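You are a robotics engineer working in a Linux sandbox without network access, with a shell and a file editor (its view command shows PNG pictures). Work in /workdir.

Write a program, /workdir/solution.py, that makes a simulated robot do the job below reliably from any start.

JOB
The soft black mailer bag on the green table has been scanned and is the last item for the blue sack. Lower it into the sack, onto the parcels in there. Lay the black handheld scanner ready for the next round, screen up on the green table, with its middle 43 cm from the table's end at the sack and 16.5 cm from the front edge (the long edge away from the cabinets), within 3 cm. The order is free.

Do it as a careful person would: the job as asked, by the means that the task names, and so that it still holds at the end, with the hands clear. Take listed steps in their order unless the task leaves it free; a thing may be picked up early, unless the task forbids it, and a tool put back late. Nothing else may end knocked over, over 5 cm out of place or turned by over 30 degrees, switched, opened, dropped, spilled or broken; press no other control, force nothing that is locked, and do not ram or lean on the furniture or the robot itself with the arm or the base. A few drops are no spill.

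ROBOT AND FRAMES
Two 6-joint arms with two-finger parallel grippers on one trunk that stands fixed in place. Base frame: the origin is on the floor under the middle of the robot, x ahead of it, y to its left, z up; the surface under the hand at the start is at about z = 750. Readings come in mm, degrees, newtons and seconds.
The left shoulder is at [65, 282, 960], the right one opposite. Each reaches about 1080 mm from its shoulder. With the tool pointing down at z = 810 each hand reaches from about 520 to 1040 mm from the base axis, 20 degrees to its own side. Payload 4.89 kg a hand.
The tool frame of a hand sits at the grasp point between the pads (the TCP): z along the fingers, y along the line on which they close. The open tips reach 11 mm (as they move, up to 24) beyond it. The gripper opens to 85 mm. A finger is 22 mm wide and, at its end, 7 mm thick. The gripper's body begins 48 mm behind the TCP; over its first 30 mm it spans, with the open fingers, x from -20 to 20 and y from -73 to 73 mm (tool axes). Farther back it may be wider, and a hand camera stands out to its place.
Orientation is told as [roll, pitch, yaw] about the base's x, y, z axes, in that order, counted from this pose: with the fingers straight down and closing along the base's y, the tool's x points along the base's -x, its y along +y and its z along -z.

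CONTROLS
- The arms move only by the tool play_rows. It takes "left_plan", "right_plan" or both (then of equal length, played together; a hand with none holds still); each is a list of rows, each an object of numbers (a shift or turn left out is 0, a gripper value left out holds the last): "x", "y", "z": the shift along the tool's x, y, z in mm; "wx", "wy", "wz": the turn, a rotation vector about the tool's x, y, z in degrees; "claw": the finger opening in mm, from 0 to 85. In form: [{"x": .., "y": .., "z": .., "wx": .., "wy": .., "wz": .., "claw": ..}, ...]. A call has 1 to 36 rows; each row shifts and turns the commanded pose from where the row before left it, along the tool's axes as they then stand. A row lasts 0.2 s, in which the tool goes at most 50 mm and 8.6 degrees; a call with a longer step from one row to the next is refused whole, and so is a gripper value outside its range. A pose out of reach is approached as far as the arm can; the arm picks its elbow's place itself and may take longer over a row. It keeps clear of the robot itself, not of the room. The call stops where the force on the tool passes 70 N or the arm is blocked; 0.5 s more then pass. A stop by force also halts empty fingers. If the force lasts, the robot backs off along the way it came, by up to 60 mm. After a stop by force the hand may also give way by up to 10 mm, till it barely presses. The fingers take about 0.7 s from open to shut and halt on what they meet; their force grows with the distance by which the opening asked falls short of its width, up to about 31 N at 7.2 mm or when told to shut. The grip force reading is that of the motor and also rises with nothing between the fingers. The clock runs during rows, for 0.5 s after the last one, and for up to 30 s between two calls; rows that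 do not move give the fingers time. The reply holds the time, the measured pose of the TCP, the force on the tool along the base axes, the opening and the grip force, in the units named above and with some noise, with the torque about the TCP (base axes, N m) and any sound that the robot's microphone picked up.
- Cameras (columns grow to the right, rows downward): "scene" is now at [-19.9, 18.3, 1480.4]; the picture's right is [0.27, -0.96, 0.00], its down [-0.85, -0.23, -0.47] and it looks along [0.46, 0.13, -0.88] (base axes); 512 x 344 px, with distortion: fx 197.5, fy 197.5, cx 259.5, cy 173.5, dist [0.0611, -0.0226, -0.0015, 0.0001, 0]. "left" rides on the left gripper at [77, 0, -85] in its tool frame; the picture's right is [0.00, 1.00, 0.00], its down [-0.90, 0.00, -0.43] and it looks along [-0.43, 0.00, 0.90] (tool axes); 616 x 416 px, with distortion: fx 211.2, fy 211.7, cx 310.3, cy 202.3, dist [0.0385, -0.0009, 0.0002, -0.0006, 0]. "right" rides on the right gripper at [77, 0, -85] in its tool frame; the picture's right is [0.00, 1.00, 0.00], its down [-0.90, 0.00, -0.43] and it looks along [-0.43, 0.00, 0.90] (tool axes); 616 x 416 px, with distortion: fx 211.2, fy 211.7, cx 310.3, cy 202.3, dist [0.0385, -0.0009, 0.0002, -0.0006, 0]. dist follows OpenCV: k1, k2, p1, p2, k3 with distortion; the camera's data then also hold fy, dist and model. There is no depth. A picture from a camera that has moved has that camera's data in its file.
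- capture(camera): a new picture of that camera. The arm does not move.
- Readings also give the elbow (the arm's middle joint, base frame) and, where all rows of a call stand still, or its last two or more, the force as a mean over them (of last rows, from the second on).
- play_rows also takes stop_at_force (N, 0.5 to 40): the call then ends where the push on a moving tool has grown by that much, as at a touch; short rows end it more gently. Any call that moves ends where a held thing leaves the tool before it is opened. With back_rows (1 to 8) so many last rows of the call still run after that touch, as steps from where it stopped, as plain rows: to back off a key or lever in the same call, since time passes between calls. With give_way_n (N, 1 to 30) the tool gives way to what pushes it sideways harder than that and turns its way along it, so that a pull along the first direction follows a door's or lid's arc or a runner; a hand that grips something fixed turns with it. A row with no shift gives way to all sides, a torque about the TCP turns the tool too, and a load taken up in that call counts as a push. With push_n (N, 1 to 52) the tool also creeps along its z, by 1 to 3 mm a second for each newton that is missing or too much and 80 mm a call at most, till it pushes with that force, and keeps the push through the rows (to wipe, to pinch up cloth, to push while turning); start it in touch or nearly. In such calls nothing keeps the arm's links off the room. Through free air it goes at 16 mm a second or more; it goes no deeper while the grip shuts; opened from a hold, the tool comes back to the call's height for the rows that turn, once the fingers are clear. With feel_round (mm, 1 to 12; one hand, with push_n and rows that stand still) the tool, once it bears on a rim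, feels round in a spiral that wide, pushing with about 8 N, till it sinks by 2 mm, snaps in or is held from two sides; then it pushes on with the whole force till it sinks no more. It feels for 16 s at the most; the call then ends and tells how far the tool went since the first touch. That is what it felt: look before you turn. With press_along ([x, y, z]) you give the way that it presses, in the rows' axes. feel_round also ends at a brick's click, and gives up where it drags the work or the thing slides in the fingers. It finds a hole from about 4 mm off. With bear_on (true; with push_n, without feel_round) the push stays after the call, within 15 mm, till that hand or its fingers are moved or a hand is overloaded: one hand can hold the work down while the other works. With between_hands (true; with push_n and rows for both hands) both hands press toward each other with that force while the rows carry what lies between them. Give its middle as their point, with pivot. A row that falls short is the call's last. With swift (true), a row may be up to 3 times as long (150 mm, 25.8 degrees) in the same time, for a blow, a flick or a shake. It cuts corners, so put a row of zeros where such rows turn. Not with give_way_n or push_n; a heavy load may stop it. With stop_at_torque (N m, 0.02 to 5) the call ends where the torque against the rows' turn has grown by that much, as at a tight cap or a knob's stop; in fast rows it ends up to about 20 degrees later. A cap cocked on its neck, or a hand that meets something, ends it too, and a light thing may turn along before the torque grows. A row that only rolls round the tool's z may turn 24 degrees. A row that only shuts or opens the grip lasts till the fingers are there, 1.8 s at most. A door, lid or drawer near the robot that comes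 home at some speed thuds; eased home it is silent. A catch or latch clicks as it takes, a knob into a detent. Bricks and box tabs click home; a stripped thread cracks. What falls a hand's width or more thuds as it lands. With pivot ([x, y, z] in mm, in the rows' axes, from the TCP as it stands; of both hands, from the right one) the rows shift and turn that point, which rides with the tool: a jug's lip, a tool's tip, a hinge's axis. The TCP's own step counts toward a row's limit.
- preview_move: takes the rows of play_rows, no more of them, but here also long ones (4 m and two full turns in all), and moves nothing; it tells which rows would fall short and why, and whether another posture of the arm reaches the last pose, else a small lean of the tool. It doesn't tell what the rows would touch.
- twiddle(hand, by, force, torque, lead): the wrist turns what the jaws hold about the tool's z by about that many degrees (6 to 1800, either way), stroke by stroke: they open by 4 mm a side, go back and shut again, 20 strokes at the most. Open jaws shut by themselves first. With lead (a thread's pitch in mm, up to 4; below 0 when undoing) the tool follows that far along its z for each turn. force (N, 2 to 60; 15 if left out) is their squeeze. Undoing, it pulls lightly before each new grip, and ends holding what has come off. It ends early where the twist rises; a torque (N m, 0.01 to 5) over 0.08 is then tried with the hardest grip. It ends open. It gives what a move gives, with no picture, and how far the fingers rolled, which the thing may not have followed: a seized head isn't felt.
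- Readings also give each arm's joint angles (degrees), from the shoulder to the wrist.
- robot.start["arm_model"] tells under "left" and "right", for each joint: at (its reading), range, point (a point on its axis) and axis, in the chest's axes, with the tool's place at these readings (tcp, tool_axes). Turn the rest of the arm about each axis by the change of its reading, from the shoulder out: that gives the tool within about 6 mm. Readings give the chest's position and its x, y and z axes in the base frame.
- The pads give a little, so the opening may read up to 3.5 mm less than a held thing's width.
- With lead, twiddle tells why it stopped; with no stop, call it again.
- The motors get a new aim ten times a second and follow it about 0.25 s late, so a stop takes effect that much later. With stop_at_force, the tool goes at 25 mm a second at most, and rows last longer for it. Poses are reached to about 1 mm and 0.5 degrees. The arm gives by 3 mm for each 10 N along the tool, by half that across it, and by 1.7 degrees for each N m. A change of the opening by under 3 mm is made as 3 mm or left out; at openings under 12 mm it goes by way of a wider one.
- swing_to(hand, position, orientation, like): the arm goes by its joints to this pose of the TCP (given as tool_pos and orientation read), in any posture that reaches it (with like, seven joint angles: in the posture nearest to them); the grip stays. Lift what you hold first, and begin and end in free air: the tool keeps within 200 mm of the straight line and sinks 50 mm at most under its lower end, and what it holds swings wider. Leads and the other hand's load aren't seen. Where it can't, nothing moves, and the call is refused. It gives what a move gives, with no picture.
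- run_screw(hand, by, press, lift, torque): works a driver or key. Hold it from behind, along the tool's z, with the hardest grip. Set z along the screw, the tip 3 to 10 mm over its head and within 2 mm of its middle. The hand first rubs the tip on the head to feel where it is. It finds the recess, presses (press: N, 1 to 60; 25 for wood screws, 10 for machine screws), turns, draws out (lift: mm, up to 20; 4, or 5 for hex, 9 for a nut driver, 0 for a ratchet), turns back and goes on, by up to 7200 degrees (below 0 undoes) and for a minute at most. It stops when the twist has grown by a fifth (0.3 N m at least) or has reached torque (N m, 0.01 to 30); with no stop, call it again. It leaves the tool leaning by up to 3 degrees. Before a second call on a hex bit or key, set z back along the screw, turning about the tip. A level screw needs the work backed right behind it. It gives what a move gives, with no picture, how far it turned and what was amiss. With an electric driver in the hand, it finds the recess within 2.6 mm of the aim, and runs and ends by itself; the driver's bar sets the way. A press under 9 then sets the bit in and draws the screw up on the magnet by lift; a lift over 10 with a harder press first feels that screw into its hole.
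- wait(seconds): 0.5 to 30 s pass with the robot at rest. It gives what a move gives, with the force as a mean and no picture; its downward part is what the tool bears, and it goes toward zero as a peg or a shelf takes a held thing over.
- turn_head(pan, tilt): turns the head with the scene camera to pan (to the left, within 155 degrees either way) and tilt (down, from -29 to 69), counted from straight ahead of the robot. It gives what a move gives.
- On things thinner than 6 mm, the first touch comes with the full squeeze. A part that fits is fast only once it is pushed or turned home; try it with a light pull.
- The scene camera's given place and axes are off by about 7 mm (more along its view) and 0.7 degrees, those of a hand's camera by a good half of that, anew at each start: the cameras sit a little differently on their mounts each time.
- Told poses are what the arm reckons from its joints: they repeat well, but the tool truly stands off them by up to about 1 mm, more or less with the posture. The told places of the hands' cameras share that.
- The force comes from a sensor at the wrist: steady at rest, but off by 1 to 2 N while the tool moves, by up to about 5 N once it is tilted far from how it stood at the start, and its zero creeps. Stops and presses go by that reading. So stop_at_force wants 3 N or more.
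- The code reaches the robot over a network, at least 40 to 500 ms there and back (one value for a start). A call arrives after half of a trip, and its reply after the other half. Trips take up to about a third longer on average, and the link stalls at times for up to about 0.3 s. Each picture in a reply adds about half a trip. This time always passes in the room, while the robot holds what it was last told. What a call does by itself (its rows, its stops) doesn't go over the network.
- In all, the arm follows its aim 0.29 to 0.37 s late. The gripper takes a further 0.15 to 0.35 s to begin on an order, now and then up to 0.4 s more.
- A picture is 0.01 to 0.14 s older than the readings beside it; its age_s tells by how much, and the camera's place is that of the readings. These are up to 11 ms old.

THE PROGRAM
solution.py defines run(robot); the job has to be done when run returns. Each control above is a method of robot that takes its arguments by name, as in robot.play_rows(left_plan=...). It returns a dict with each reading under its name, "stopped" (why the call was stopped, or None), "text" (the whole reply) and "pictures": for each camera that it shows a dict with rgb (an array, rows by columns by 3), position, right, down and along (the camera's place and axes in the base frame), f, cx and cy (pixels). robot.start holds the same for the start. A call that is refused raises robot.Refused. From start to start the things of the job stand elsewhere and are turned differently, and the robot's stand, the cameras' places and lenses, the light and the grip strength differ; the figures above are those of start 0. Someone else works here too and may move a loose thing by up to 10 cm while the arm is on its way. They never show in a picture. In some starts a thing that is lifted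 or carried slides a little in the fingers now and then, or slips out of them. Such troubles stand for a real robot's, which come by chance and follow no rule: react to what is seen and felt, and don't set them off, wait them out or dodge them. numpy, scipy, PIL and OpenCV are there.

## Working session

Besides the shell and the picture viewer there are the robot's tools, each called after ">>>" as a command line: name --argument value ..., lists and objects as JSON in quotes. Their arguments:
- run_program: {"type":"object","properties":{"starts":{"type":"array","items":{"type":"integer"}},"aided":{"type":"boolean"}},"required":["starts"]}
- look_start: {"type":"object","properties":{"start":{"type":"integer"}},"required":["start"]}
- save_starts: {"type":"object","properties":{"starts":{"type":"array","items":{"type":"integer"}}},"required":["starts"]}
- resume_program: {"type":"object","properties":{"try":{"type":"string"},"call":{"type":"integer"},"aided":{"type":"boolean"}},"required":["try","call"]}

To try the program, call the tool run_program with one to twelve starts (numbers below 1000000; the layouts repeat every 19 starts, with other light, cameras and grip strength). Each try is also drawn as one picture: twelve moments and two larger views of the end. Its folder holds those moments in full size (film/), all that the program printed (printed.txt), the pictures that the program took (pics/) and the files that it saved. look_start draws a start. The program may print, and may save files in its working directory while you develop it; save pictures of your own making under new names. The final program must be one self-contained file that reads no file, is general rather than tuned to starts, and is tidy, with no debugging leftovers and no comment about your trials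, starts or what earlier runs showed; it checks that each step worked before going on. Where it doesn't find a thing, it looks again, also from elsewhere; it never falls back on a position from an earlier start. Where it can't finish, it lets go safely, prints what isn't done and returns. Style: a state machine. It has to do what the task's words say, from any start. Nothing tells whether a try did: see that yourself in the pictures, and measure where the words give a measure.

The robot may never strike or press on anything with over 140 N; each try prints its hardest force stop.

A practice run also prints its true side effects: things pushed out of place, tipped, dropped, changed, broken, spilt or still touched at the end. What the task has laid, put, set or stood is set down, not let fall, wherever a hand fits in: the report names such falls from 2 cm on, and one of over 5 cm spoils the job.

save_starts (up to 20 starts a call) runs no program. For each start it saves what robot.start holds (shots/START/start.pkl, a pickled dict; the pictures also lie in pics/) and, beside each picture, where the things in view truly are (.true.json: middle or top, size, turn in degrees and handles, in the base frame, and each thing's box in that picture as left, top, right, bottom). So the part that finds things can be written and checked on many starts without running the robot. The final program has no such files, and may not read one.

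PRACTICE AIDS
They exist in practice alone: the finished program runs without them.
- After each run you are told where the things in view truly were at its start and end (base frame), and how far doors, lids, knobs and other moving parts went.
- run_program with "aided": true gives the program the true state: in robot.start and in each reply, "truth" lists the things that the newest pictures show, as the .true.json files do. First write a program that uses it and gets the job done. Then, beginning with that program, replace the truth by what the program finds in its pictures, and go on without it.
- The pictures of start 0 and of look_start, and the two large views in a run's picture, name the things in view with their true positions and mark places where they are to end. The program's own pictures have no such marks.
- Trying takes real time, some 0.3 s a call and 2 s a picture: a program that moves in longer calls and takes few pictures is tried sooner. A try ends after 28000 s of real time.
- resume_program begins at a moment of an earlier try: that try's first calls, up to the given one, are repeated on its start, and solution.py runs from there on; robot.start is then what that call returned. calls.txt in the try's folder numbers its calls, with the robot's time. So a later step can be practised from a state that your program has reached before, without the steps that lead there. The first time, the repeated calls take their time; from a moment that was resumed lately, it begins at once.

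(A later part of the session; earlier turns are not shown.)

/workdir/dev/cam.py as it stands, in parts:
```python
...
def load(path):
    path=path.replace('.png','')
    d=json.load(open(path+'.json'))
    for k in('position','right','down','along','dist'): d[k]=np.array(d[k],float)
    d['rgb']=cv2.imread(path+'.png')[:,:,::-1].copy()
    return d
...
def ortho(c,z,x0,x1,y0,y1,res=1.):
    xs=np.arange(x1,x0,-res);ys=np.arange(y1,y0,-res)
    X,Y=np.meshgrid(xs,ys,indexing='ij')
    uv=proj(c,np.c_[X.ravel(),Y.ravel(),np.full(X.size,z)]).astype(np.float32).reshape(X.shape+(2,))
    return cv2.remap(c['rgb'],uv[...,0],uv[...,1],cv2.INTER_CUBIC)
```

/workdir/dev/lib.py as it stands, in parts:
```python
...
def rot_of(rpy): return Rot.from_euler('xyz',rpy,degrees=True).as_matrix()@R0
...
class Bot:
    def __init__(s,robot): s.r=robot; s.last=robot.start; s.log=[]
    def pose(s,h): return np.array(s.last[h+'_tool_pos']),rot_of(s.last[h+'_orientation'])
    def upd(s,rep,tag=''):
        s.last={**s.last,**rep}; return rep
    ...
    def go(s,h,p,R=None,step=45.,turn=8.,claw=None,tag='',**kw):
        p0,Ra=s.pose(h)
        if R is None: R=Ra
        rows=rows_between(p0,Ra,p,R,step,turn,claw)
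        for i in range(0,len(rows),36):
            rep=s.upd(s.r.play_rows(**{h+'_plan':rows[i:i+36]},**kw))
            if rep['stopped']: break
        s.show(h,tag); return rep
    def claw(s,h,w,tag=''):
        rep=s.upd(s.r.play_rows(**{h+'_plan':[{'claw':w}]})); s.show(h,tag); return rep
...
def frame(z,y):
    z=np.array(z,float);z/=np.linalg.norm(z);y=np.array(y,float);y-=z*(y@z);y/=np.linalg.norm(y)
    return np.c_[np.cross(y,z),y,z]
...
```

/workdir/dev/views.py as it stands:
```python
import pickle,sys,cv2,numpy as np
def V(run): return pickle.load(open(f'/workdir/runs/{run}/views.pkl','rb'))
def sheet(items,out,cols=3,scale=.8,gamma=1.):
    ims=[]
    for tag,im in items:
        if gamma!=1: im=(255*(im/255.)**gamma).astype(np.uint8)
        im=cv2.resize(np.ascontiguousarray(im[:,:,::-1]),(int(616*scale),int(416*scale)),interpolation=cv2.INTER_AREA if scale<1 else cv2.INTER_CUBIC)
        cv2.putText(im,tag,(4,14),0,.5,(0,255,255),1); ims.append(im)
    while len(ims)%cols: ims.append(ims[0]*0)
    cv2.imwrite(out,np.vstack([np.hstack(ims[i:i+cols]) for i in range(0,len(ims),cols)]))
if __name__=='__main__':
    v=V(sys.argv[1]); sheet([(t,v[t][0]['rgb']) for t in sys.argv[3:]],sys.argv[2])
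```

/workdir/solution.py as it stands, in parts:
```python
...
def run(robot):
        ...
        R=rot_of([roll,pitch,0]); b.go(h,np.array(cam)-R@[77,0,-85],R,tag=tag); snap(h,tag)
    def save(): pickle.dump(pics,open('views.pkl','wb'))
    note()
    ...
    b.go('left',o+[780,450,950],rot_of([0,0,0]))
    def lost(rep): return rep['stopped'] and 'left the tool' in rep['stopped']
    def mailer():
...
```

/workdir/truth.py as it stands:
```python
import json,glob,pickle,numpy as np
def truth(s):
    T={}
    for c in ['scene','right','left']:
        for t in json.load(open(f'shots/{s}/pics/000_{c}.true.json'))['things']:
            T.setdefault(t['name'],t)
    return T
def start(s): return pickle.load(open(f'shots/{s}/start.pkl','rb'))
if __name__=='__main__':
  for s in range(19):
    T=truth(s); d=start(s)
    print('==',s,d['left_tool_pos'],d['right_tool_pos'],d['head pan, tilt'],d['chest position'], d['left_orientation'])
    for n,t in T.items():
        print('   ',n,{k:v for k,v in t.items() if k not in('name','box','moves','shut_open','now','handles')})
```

View /tmp/a.png

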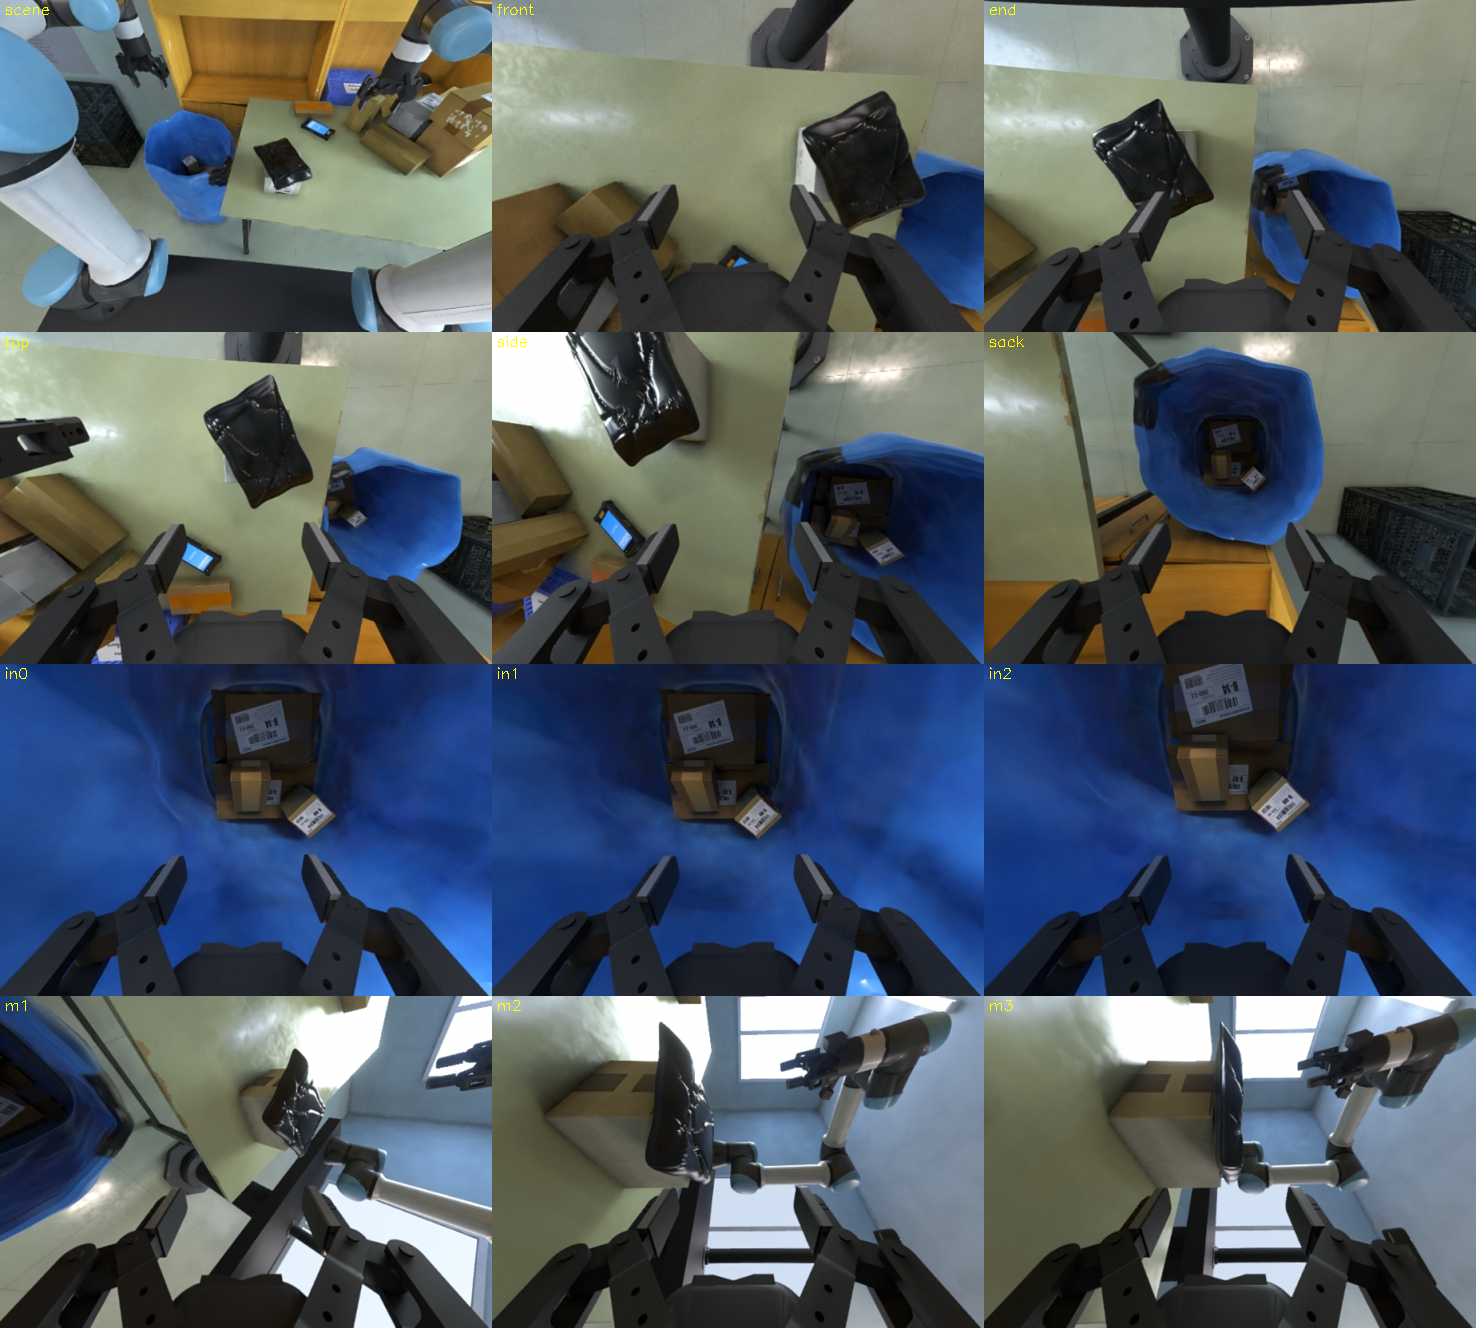

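View /tmp/b.png

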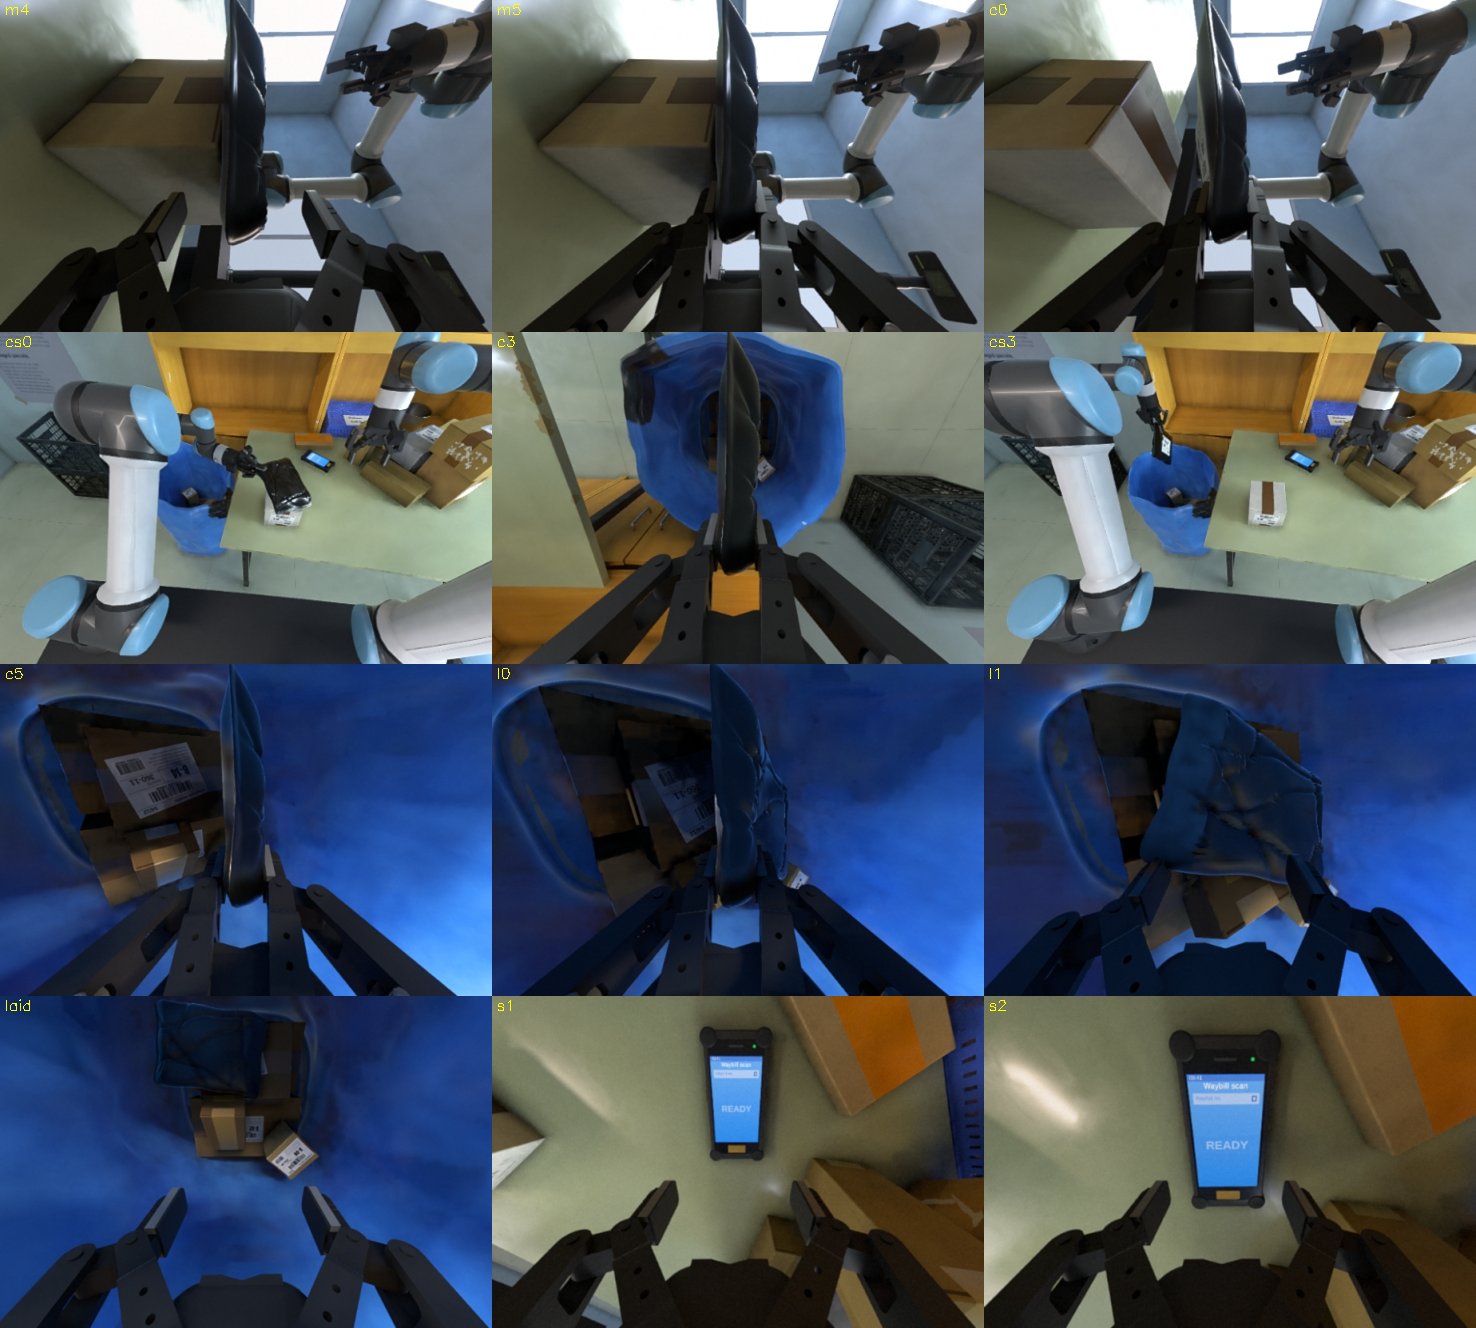

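```bash
cd /workdir && python3 - <<'E'
import sys; sys.path.insert(0,'dev')
from views import *; from cam import *
v=V('009_start6')
for t in v['in2'][1]: print({k:x for k,x in t.items() if k!='box'})
p=v['in2'][0]; print({k:x for k,x in p.items() if k!='rgb'})
for k in v:
    for kk in('position','right','down','along','dist'): v[k][0][kk]=np.array(v[k][0][kk],float)
cs=[v[t][0] for t in('in0','in1','in2')]
zs=np.arange(60,460,4.)
cost=[];ims=[]
for z in zs:
    o=[ortho(c,z,600,1040,260,700,2.).astype(np.float32) for c in cs]
    g=[np.log(x+8) for x in o]; g=[x-cv2.GaussianBlur(x,(0,0),6) for x in g]
    m=sum(g)/3; e=sum(((x-m)**2).sum(2) for x in g); s=sum((x**2).sum(2) for x in g)
    cost.append(cv2.GaussianBlur(e,(0,0),5)/(cv2.GaussianBlur(s,(0,0),5)+1e-3)); ims.append(o[2])
cost=np.array(cost);i=cost.argmin(0);Z=zs[i]
im=np.take_along_axis(np.array(ims),i[None,:,:,None],0)[0]
col=cv2.applyColorMap(np.clip((Z-60)/400*255,0,255).astype(np.uint8),cv2.COLORMAP_TURBO)
out=np.hstack([(255*(im[:,:,::-1]/255)**.6).astype(np.uint8),col]); out=cv2.resize(out,None,fx=3,fy=3,interpolation=cv2.INTER_NEAREST)
for x in range(620,1040,40):
  for y in range(280,700,40):
    r,c=int((1040-x)/2),int((700-y)/2); cv2.putText(out,'%d'%Z[r,c],(660+c*3-12,r*3),0,.4,(255,255,255),1)
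for x in range(620,1040,40): cv2.putText(out,str(x),(0,int((1040-x)*1.5)),0,.4,(0,255,255),1)
for y in range(280,700,40): cv2.putText(out,str(y),(int((700-y)*1.5)-12,655),0,.4,(0,255,255),1)
cv2.imwrite('/tmp/a.png',out)
E
```

```text
{'name': 'black mailer bag', 'centre': [519.0, -21.0, 874.0], 'corners': [[641.0, -45.0, 874.0], [572.0, 91.0, 874.0], [400.0, 5.0, 874.0], [469.0, -131.0, 875.0]], 'top_z': 893.0}
{'name': 'blue sack', 'centre': [815.0, 476.0, 321.0], 'corners': [[1036.0, 699.0, 490.0], [641.0, 680.0, 541.0], [611.0, 224.0, 536.0], [899.0, 224.0, 525.0]], 'top_z': 660.0}
{'name': 'handheld scanner', 'centre': [767.0, -150.0, 760.0], 'size': [80.0, 160.0, 21.0], 'yaw': -37.0, 'tilt': 0, 'foot_top_z': [750.0, 771.0]}
{'name': 'green table', 'top': [677.0, -499.0, 750.0], 'size': [1340.0, 750.0], 'yaw': -94.0}
{'name': 'left cabinet left door', 'centre': [1084.0, 381.0, 383.0], 'handles': [[1040.0, 227.0, 525.0]], 'moves': 'turns', 'axis': [0.0, 0.0, -1.0], 'pivot': [1093.0, 578.0, 0.0], 'now': 4.6, 'shut_open': [0.0, 100.0]}
{'name': 'small oblong parcel', 'centre': [871.0, 430.0, 256.0], 'size': [135.0, 90.0, 60.0], 'yaw': 0.0, 'tilt': 39, 'foot_top_z': [190.0, 322.0]}
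{'name': 'small upright parcel', 'centre': [932.0, 582.0, 253.0], 'size': [85.0, 85.0, 125.0], 'yaw': -42.0, 'tilt': 0, 'foot_top_z': [190.0, 316.0]}
{'name': 'held parcel', 'centre': [520.0, -30.0, 804.0], 'size': [139.0, 148.0, 108.0], 'yaw': -90.0, 'tilt': 0, 'foot_top_z': [750.0, 858.0]}
{'name': 'wide bagged parcel', 'centre': [749.0, 475.0, 209.0], 'size': [200.0, 150.0, 75.0], 'yaw': -90.0, 'tilt': 17, 'foot_top_z': [151.0, 267.0]}
{'name': 'front scan key', 'centre': [732.0, -198.0, 770.0], 'handles': [[732.0, -198.0, 771.0]], 'moves': 'slides', 'axis': [0.0, 0.0, -1.0], 'now': -0.0, 'shut_open': [0.0, 1.0]}
{'name': 'left scan key', 'centre': [744.0, -118.0, 760.0], 'handles': [[743.0, -118.0, 760.0]], 'moves': 'slides', 'axis': [0.8, -0.59, 0.0], 'now': -0.0, 'shut_open': [0.0, 1.0]}
{'name': 'long parcel', 'centre': [711.0, -533.0, 787.0], 'size': [112.0, 240.0, 75.0], 'yaw': -52.0, 'tilt': 0, 'foot_top_z': [750.0, 825.0]}
{'position': array([820.1, 476.6, 639.9]), 'right': array([-0.002 ,  1.    , -0.0021]), 'down': array([0.9026, 0.0028, 0.4305]), 'along': array([ 0.4305, -0.001 , -0.9026]), 'f': 211.2, 'cx': 310.3, 'cy': 202.3, 'fy': 211.7, 'dist': array([ 0.0385, -0.0009,  0.0002, -0.0006,  0.    ]), 'model': 'radial', 'age_s': 0.027}
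```

View /tmp/a.png

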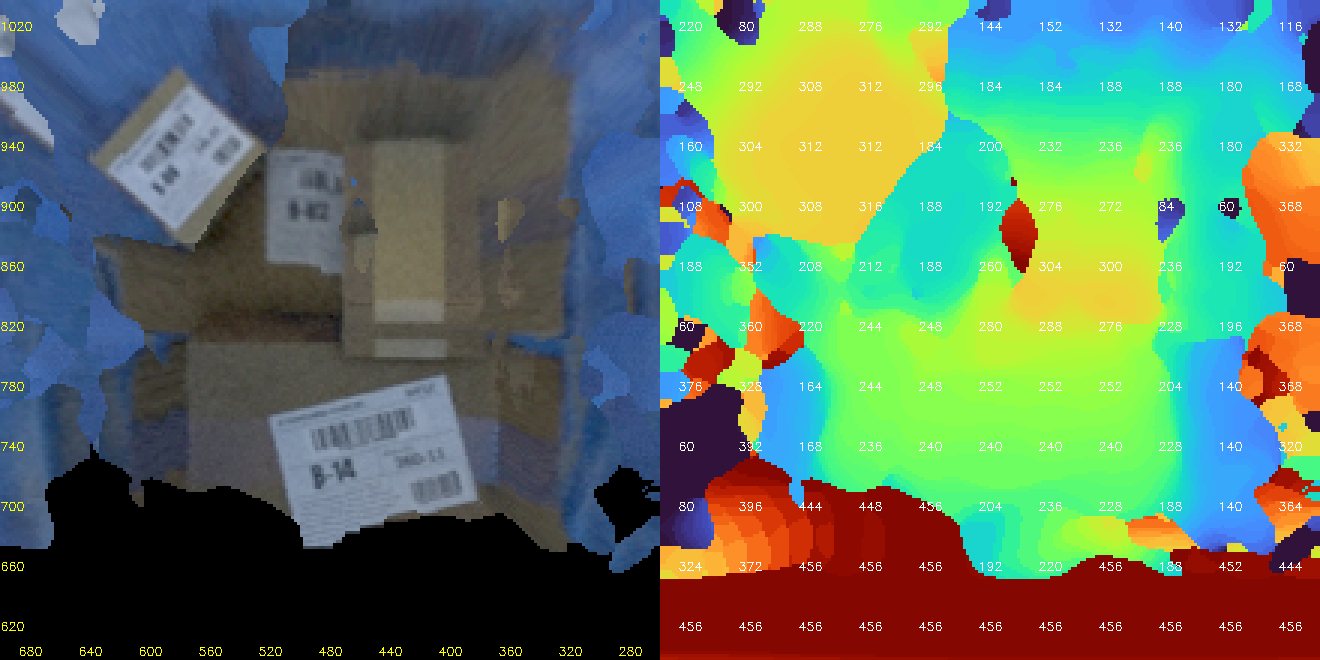

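View /workdir/start0/pics/000_scene.png

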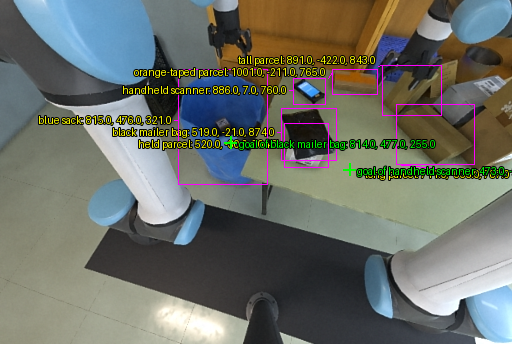

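```bash
cd /workdir && sed -n 25,50p runs/009_start6/calls.txt | cut -c1-150
cat > dev/e9.py <<'E'
def tilt(phi,yaw=92):
    u=np.array([np.cos(np.radians(yaw)),np.sin(np.radians(yaw)),0]); s,c=np.sin(np.radians(phi)),np.cos(np.radians(phi))
    return frame(u*s+[0,0,-c],u*c+[0,0,s])
def run(robot):
    b=Bot(robot); b.show=lambda *a:None
    def snap(tag):
        b.snap('left'); L=b.last
        for t in L['truth']:
            if 'mailer' in t['name']: print(tag,np.round(L['left_tool_pos']).astype(int),'F',L['left_contact_force'],np.array(t['centre'],int),np.array(t['corners'],int).tolist())
    yaw=YAW; u=np.array([np.cos(np.radians(yaw)),np.sin(np.radians(yaw)),0]); C=np.array(CEN+[0.])
    def P(s,z): return C+s*u+[0,0,z]
    b.go('left',P(-20,950),tilt(0,yaw)); b.go('left',P(-20,680),tilt(15,yaw),step=25); b.go('left',P(-25,480),tilt(35,yaw),step=15)
    b.go('left',P(-25,400),stop_at_force=3); snap('touch')
    z0=b.last['left_tool_pos'][2]
    b.go('left',P(-55,z0-40),tilt(40,yaw),step=8)
    b.go('left',P(-80,z0-80),tilt(45,yaw),step=8); snap('bent')
    b.go('left',P(-92,z0-105),tilt(45,yaw),step=8); snap('bent')
    b.claw('left',60); snap('open')
    b.go('left',P(-100,z0-125),tilt(35,yaw),step=8); snap('a')
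    b.go('left',P(-115,z0-125),tilt(20,yaw),step=8,claw=85); snap('b')
    b.go('left',P(-115,z0-90),tilt(15,yaw),step=8); snap('c')
    b.go('left',P(-60,z0+100),tilt(0,yaw),step=25); b.go('left',[850,476,600],tilt(0)); snap('end')
    b.go('left',[780,460,1000],tilt(0))
E
(cat dev/lib.py; echo "YAW=125;CEN=[738,476]"; cat dev/e9.py) > solution.py
```

```text
25 32.9 s play_rows
26 32.9 s capture
27 34.1 s play_rows
28 34.2 s capture
29 36.0 s play_rows
30 36.1 s capture
31 37.9 s play_rows
32 37.9 s capture
33 39.7 s play_rows
34 39.8 s capture
35 39.9 s capture
36 43.7 s play_rows
37 43.8 s capture
38 47.0 s play_rows
39 47.0 s capture
40 51.8 s play_rows
41 51.9 s capture
42 52.0 s capture
43 55.0 s play_rows
44 55.1 s capture
45 58.7 s play_rows
46 58.8 s capture
47 61.3 s play_rows
48 63.5 s play_rows
49 65.4 s play_rows
50 65.5 s capture
```

>>> resume_program --try "009_start6" --call 41 --aided true

```text
start 6: the program ran to its end; ended at 83 s after 22 calls; force stops 0; side effects: none; picture: runs/010_start6/film.png
truly, at the start (base frame, mm): black mailer bag middle [519.0, -21.0, 874.0]; blue sack middle [815.0, 476.0, 321.0]; handheld scanner middle [767.0, -150.0, 760.0], turned -37.0 degrees; green table top [677.0, -499.0, 750.0], turned -94.0 degrees; front scan key middle [732.0, -198.0, 770.0], slid to -0.0 (shut 0.0, open 1.0); left scan key middle [744.0, -118.0, 760.0], slid to -0.0 (shut 0.0, open 1.0); held parcel middle [520.0, -30.0, 804.0], turned -90.0 degrees; tall parcel middle [891.0, -422.0, 843.0], turned -45.0 degrees; long parcel middle [711.0, -533.0, 787.0], turned -52.0 degrees; orange-taped parcel middle [1001.0, -211.0, 765.0], turned -87.0 degrees; patterned parcel middle [976.0, -514.0, 856.0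], turned -72.0 degrees
truly, at the end (base frame, mm): black mailer bag middle [730.0, 465.0, 259.0]; blue sack middle [814.0, 476.0, 320.0]; handheld scanner middle [767.0, -150.0, 760.0], turned -37.0 degrees; green table top [677.0, -499.0, 750.0], turned -94.0 degrees; held parcel middle [520.0, -30.0, 804.0], turned -90.0 degrees; front scan key middle [732.0, -198.0, 770.0], slid to -0.0 (shut 0.0, open 1.0); left scan key middle [744.0, -118.0, 760.0], slid to -0.0 (shut 0.0, open 1.0); long parcel middle [711.0, -533.0, 787.0], turned -52.0 degrees
truly, parts that move: front scan key slides from 0 (shut) to 1 (open) mm: -0 at the start, -0 to -0 on the way, -0 at the end; left scan key slides from 0 (shut) to 1 (open) mm: -0 at the start, -0 to -0 on the way, -0 at the end; left cabinet left door turns from 0 (shut) to 100 (open) degrees: 4.6 at the start, 4.6 to 4.6 on the way, 4.6 at the end
touch [752 455 420] F [0.4, -0.4, -1.9] [720 500 334] [[810, 578, 309], [679, 554, 249], [630, 420, 363], [740, 431, 429]]
bent [776 420 360] F [-0.5, -0.9, -0.7] [731 483 295] [[813, 571, 281], [670, 563, 233], [648, 391, 313], [786, 407, 362]]
bent [776 420 358] F [-0.4, -0.9, -0.3] [731 483 295] [[812, 571, 280], [669, 564, 233], [648, 391, 312], [786, 407, 361]]
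open [776 420 358] F [-0.2, -0.6, -1.2] [730 477 289] [[801, 575, 301], [667, 561, 231], [660, 375, 278], [785, 394, 362]]
a [776 418 352] F [-0.1, -1.6, -1.9] [729 476 285] [[800, 574, 298], [665, 562, 231], [658, 375, 272], [785, 391, 354]]
b [804 381 296] F [0.0, -1.2, 0.2] [730 465 260] [[806, 556, 285], [662, 563, 238], [653, 370, 235], [797, 364, 282]]
c [804 382 329] F [-0.1, -0.7, -1.2] [730 465 259] [[806, 556, 284], [662, 563, 238], [653, 370, 235], [797, 364, 281]]
end [850 476 600] F [-0.4, -0.2, -0.2] [730 465 259] [[806, 556, 284], [662, 563, 238], [653, 370, 235], [797, 364, 281]]
```

```bash
cd /workdir && python3 - <<'E'
import sys; sys.path.insert(0,'dev')
from lib import *; from kin import *
from truth import *
print(sorted(set(tuple((np.array(truth(s)['green table']['top'][:2])-[677,-499]).astype(int)) for s in range(19))))
def tilt(phi,yaw=92):
    u=np.array([np.cos(np.radians(yaw)),np.sin(np.radians(yaw)),0]); s,c=np.sin(np.radians(phi)),np.cos(np.radians(phi))
    return frame(u*s+[0,0,-c],u*c+[0,0,s]),u
for o in [(0,0),(50,0),(50,50),(0,50),(50,-50)]:
  for yaw in(80,92,105,125):
    row=[]
    for phi in(15,25,35,45):
        R,u=tilt(phi,yaw); p=np.array([738+o[0],476+o[1],0])-90*u
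        q=[0,85,0,65,145,120,5+yaw-92]; lo=None
        for z in range(520,200,-5):
            q,e=KL.ik(p+[0,0,z],R,q)
            if e>.5: break
            lo=z;qq=q
        row.append((phi,lo,int(qq[3])))
    print(o,yaw,row)
E
```

```text
[(np.int64(-50), np.int64(-50)), (np.int64(-50), np.int64(0)), (np.int64(-50), np.int64(50)), (np.int64(0), np.int64(-50)), (np.int64(0), np.int64(0)), (np.int64(0), np.int64(50)), (np.int64(50), np.int64(-50)), (np.int64(50), np.int64(50))]
(0, 0) 80 [(15, 215, 46), (25, 230, 45), (35, 250, 45), (45, 280, 45)]
(0, 0) 92 [(15, 225, 41), (25, 240, 39), (35, 260, 37), (45, 290, 36)]
(0, 0) 105 [(15, 235, 34), (25, 255, 31), (35, 285, 29), (45, 315, 24)]
(0, 0) 125 [(15, 265, 26), (25, 300, 21), (35, 345, 14), (45, 410, 8)]
(50, 0) 80 [(15, 240, 38), (25, 255, 37), (35, 280, 38), (45, 305, 36)]
(50, 0) 92 [(15, 255, 32), (25, 275, 31), (35, 295, 28), (45, 325, 26)]
(50, 0) 105 [(15, 275, 25), (25, 300, 21), (35, 335, 19), (45, 375, 15)]
(50, 0) 125 [(15, 320, 15), (25, 370, 9), (35, 445, 7), (45, None, 7)]
(50, 50) 80 [(15, 240, 39), (25, 255, 39), (35, 275, 38), (45, 305, 38)]
(50, 50) 92 [(15, 255, 33), (25, 270, 32), (35, 295, 31), (45, 320, 29)]
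(50, 50) 105 [(15, 275, 26), (25, 295, 23), (35, 325, 20), (45, 360, 16)]
(50, 50) 125 [(15, 320, 16), (25, 360, 8), (35, 425, 3), (45, 520, 2)]
(0, 50) 80 [(15, 215, 47), (25, 230, 47), (35, 255, 47), (45, 280, 46)]
(0, 50) 92 [(15, 220, 41), (25, 240, 41), (35, 260, 39), (45, 285, 37)]
(0, 50) 105 [(15, 235, 35), (25, 255, 33), (35, 280, 30), (45, 310, 27)]
(0, 50) 125 [(15, 265, 27), (25, 295, 22), (35, 335, 15), (45, 395, 10)]
(50, -50) 80 [(15, 240, 35), (25, 260, 36), (35, 280, 34), (45, 310, 34)]
(50, -50) 92 [(15, 260, 30), (25, 280, 29), (35, 305, 26), (45, 335, 24)]
(50, -50) 105 [(15, 285, 25), (25, 310, 20), (35, 345, 15), (45, 390, 9)]
(50, -50) 125 [(15, 330, 15), (25, 380, 4), (35, 470, 5), (45, None, 5)]
```

```bash
cd /workdir && sed -i 's/tilt(45,yaw)/tilt(40,yaw)/g' dev/e9.py && (cat dev/lib.py; echo "YAW=95;CEN=[738,480]"; cat dev/e9.py) > solution.py
```

```text
(no output)
```

>>> resume_program --try "009_start6" --call 41 --aided true

```text
start 6: the program ran to its end; ended at 82 s after 22 calls; force stops 0; side effects: none; picture: runs/011_start6/film.png
truly, at the start (base frame, mm): black mailer bag middle [519.0, -21.0, 874.0]; blue sack middle [815.0, 476.0, 321.0]; handheld scanner middle [767.0, -150.0, 760.0], turned -37.0 degrees; green table top [677.0, -499.0, 750.0], turned -94.0 degrees; front scan key middle [732.0, -198.0, 770.0], slid to -0.0 (shut 0.0, open 1.0); left scan key middle [744.0, -118.0, 760.0], slid to -0.0 (shut 0.0, open 1.0); held parcel middle [520.0, -30.0, 804.0], turned -90.0 degrees; tall parcel middle [891.0, -422.0, 843.0], turned -45.0 degrees; long parcel middle [711.0, -533.0, 787.0], turned -52.0 degrees; orange-taped parcel middle [1001.0, -211.0, 765.0], turned -87.0 degrees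; patterned parcel middle [976.0, -514.0, 856.0], turned -72.0 degrees
truly, at the end (base frame, mm): black mailer bag middle [731.0, 466.0, 260.0]; blue sack middle [814.0, 476.0, 320.0]; handheld scanner middle [767.0, -150.0, 760.0], turned -37.0 degrees; green table top [677.0, -499.0, 750.0], turned -94.0 degrees; held parcel middle [520.0, -30.0, 804.0], turned -90.0 degrees; front scan key middle [732.0, -198.0, 770.0], slid to -0.0 (shut 0.0, open 1.0); left scan key middle [744.0, -118.0, 760.0], slid to -0.0 (shut 0.0, open 1.0); long parcel middle [711.0, -533.0, 787.0], turned -52.0 degrees
truly, parts that move: front scan key slides from 0 (shut) to 1 (open) mm: -0 at the start, -0 to -0 on the way, -0 at the end; left scan key slides from 0 (shut) to 1 (open) mm: -0 at the start, -0 to -0 on the way, -0 at the end; left cabinet left door turns from 0 (shut) to 100 (open) degrees: 4.6 at the start, 4.6 to 4.6 on the way, 4.6 at the end
touch [740 455 433] F [-0.7, -2.4, 0.1] [736 507 348] [[852, 527, 321], [744, 566, 267], [616, 486, 376], [718, 439, 442]]
bent [744 400 352] F [-0.6, -1.6, 1.0] [735 481 295] [[848, 522, 291], [719, 588, 249], [619, 437, 304], [746, 384, 355]]
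bent [746 388 328] F [-0.8, 0.2, 0.7] [736 473 282] [[846, 519, 293], [717, 587, 251], [622, 424, 279], [748, 372, 331]]
open [747 388 328] F [-0.4, -0.9, -1.2] [732 472 279] [[833, 526, 318], [714, 586, 248], [629, 414, 240], [741, 359, 327]]
a [746 380 308] F [0.2, -1.0, -1.8] [731 469 269] [[838, 514, 302], [716, 586, 252], [622, 419, 234], [739, 351, 303]]
b [748 366 308] F [0.2, -0.9, -1.1] [730 466 260] [[837, 508, 299], [715, 585, 255], [620, 421, 224], [744, 343, 265]]
c [748 365 343] F [-0.2, -0.5, -0.2] [730 466 260] [[837, 508, 299], [715, 586, 255], [620, 421, 224], [744, 343, 265]]
end [850 476 601] F [0.2, -0.8, -0.5] [731 466 260] [[838, 508, 299], [715, 585, 255], [620, 421, 224], [744, 343, 265]]
```

```bash
cd /workdir && cat > dev/e10.py <<'E'
def R_(lean,yaw=53):
    a=np.array([np.cos(np.radians(yaw)),np.sin(np.radians(yaw)),0]); s,c=np.sin(np.radians(lean)),np.cos(np.radians(lean))
    z=a*s+[0,0,-c]; x=a*c+[0,0,s]
    return np.c_[x,np.cross(z,x),z],a
def tilt(phi,yaw=95):
    u=np.array([np.cos(np.radians(yaw)),np.sin(np.radians(yaw)),0]); s,c=np.sin(np.radians(phi)),np.cos(np.radians(phi))
    return frame(u*s+[0,0,-c],u*c+[0,0,s])
def run(robot):
    b=Bot(robot); W={}; pics={}; b.show=lambda *a:None; carry=[None]
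    def note(tag=''):
        for t in b.last.get('truth',[]):
            o=W.get(t['name']); W[t['name']]=t
            if o and 'centre' in t and 'key' not in t['name'] and 'sack' not in t['name'] and not (carry[0] and carry[0] in t['name']) and np.linalg.norm(np.subtract(o['centre'],t['centre']))>4: print('MOVED',tag,b.last['time_s'],t['name'],o['centre'],'->',t['centre'],t.get('yaw'),t.get('corners'))
    def snap(c,tag):
        p=b.snap(c); note(tag); pics[tag]=(p,b.last['truth'],{k:v for k,v in b.last.items() if k.endswith(('_pos','orientation','gap','force','torque'))})
    def look(h,cam,pitch,tag,roll=0):
        R=rot_of([roll,pitch,0]); b.go(h,np.array(cam)-R@[77,0,-85],R,tag=tag); snap(h,tag)
    def save(): pickle.dump(pics,open('views.pkl','wb'))
    note()
    b.go('left',[620,400,1100]); b.go('right',[560,-330,1100])
    b.upd(robot.turn_head(pan=5,tilt=52)); snap('scene','scene')
    o=np.array(W['green table']['top'])-[677,-499,750]
    look('right',o+[450,-250,1200],5,'front')
    look('left',o+[460,130,1200],5,'end')
    m=np.array(W['black mailer bag']['centre'])
    look('left',[m[0]+60,m[1]+170,1130],10,'side',roll=-10)
    look('left',o+[780,476,1000],5,'sack')
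    for k,d in enumerate([(730,420,700),(730,540,700),(790,480,700)]): look('left',o+d,5,'in%d'%k)
    b.go('left',o+[780,450,950],rot_of([0,0,0]))
    def lost(rep): return rep['stopped'] and 'left the tool' in rep['stopped']
    def mailer():
        look('right',[m[0]-40,m[1]-130,1200],5,'m0')
        M=W['black mailer bag']; c=np.array(max(M['corners'],key=lambda p:p[1])); d=np.array(M['centre'])-c; d[2]=0; d/=np.linalg.norm(d)
        R=frame(d,[0,0,1])
        b.go('left',c-150*d+[0,0,130],frame(d-[0,0,1],d+[0,0,1])); snap('left','m1')
        b.go('left',c-50*d,R); snap('right','m2')
        b.go('left',c+24*d,R,step=15); snap('right','m3')
        b.claw('left',0); carry[0]='mailer'
        u=np.array([np.cos(np.radians(95)),np.sin(np.radians(95)),0]); C=o+[738,482,0]
        def P(s,z): return C+s*u+[0,0,z]
        for k,(p,Q,st) in enumerate([(c+24*d+[0,0,55],R,15),(o+[690,400,930],R,25),(o+[770,470,900],frame([0,0,-1],d),25),(o+[790,470,900],tilt(0),25),(P(-20,680),tilt(15),25),(P(-25,480),tilt(35),15)]):
            rep=b.go('left',p,Q,step=st,tag='carry')
            if k in(0,3,5): snap('left','c%d'%k)
            if lost(rep):
                b.upd(robot.wait(seconds=1)); snap('scene','lost'); snap('right','lostr'); snap('left','lostl'); print('LOST mailer',k,b.last['time_s'],b.last['left_tool_pos'],W['black mailer bag']); 
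                b.go('left',o+[780,450,1000],rot_of([0,0,0]),claw=85); look('left',o+[460,130,1200],5,'lost1'); look('left',[m[0]+60,m[1]+170,1130],10,'lost2',roll=-10); return
        b.go('left',P(-25,400),stop_at_force=3); z0=b.last['left_tool_pos'][2]
        b.go('left',P(-55,z0-40),tilt(40),step=8)
        b.go('left',P(-92,z0-105),tilt(40),step=8)
        b.claw('left',60)
        b.go('left',P(-100,z0-125),tilt(35),step=8)
        b.go('left',P(-115,z0-125),tilt(20),step=8,claw=85)
        b.go('left',P(-115,z0-90),tilt(15),step=8)
        b.go('left',P(-60,z0+100),tilt(0),step=25)
        look('left',o+[790,480,700],5,'laid'); print('touch',z0)
        b.go('left',o+[780,460,1000],tilt(0))
    def scanner(n):
        carry[0]=None
        if not n: look('right',o+[640,-150,1200],5,'table')
        for k in range(3):
            c=np.array(W['handheld scanner']['centre']); yaw=W['handheld scanner']['yaw']+90; lean=45 if np.hypot(c[0]-60,c[1]+420)>925 else 0
            R,a=R_(lean,yaw); g=c-25*a; g[2]=770
            b.go('right',g-[130,50,25][k]*R[:,2]-(20*a if k==0 else 0),R,claw=85); snap('right','s%d%d'%(n,k+1))
        goal=o+[473,-235,750]
        b.go('right',g,R,stop_at_force=5); b.claw('right',0); snap('right','s%d4'%n); carry[0]='scanner'
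        R2,a2=R_(lean,90 if lean else yaw)
        for k,(p,Q) in enumerate([(g+[0,0,30],R),(o+[730,-200,800],R2),(goal-25*a2+[0,0,50],R2)]):
            rep=b.go('right',p,Q,step=20,tag='carry')
            if lost(rep): b.upd(robot.wait(seconds=1)); snap('right','slost'); print('LOST scanner',k,b.last['time_s'],b.last['right_tool_pos'],W['handheld scanner']); b.go('right',b.pose('right')[0]+[0,0,60],claw=85); return False
        snap('right','held')
        b.go('right',goal-25*a2+[0,0,10],R2,stop_at_force=4)
        b.claw('right',85); p,_=b.pose('right')
        b.go('right',p+[0,0,150],R2,step=20); snap('right','send'); return True
    mailer(); save()
    for n in range(3):
        if scanner(n): break
    save()
    print('END',W['black mailer bag']['centre']-o,W['handheld scanner']['centre']-o)
E
cat dev/lib.py dev/e10.py > solution.py
```

```text
(no output)
```

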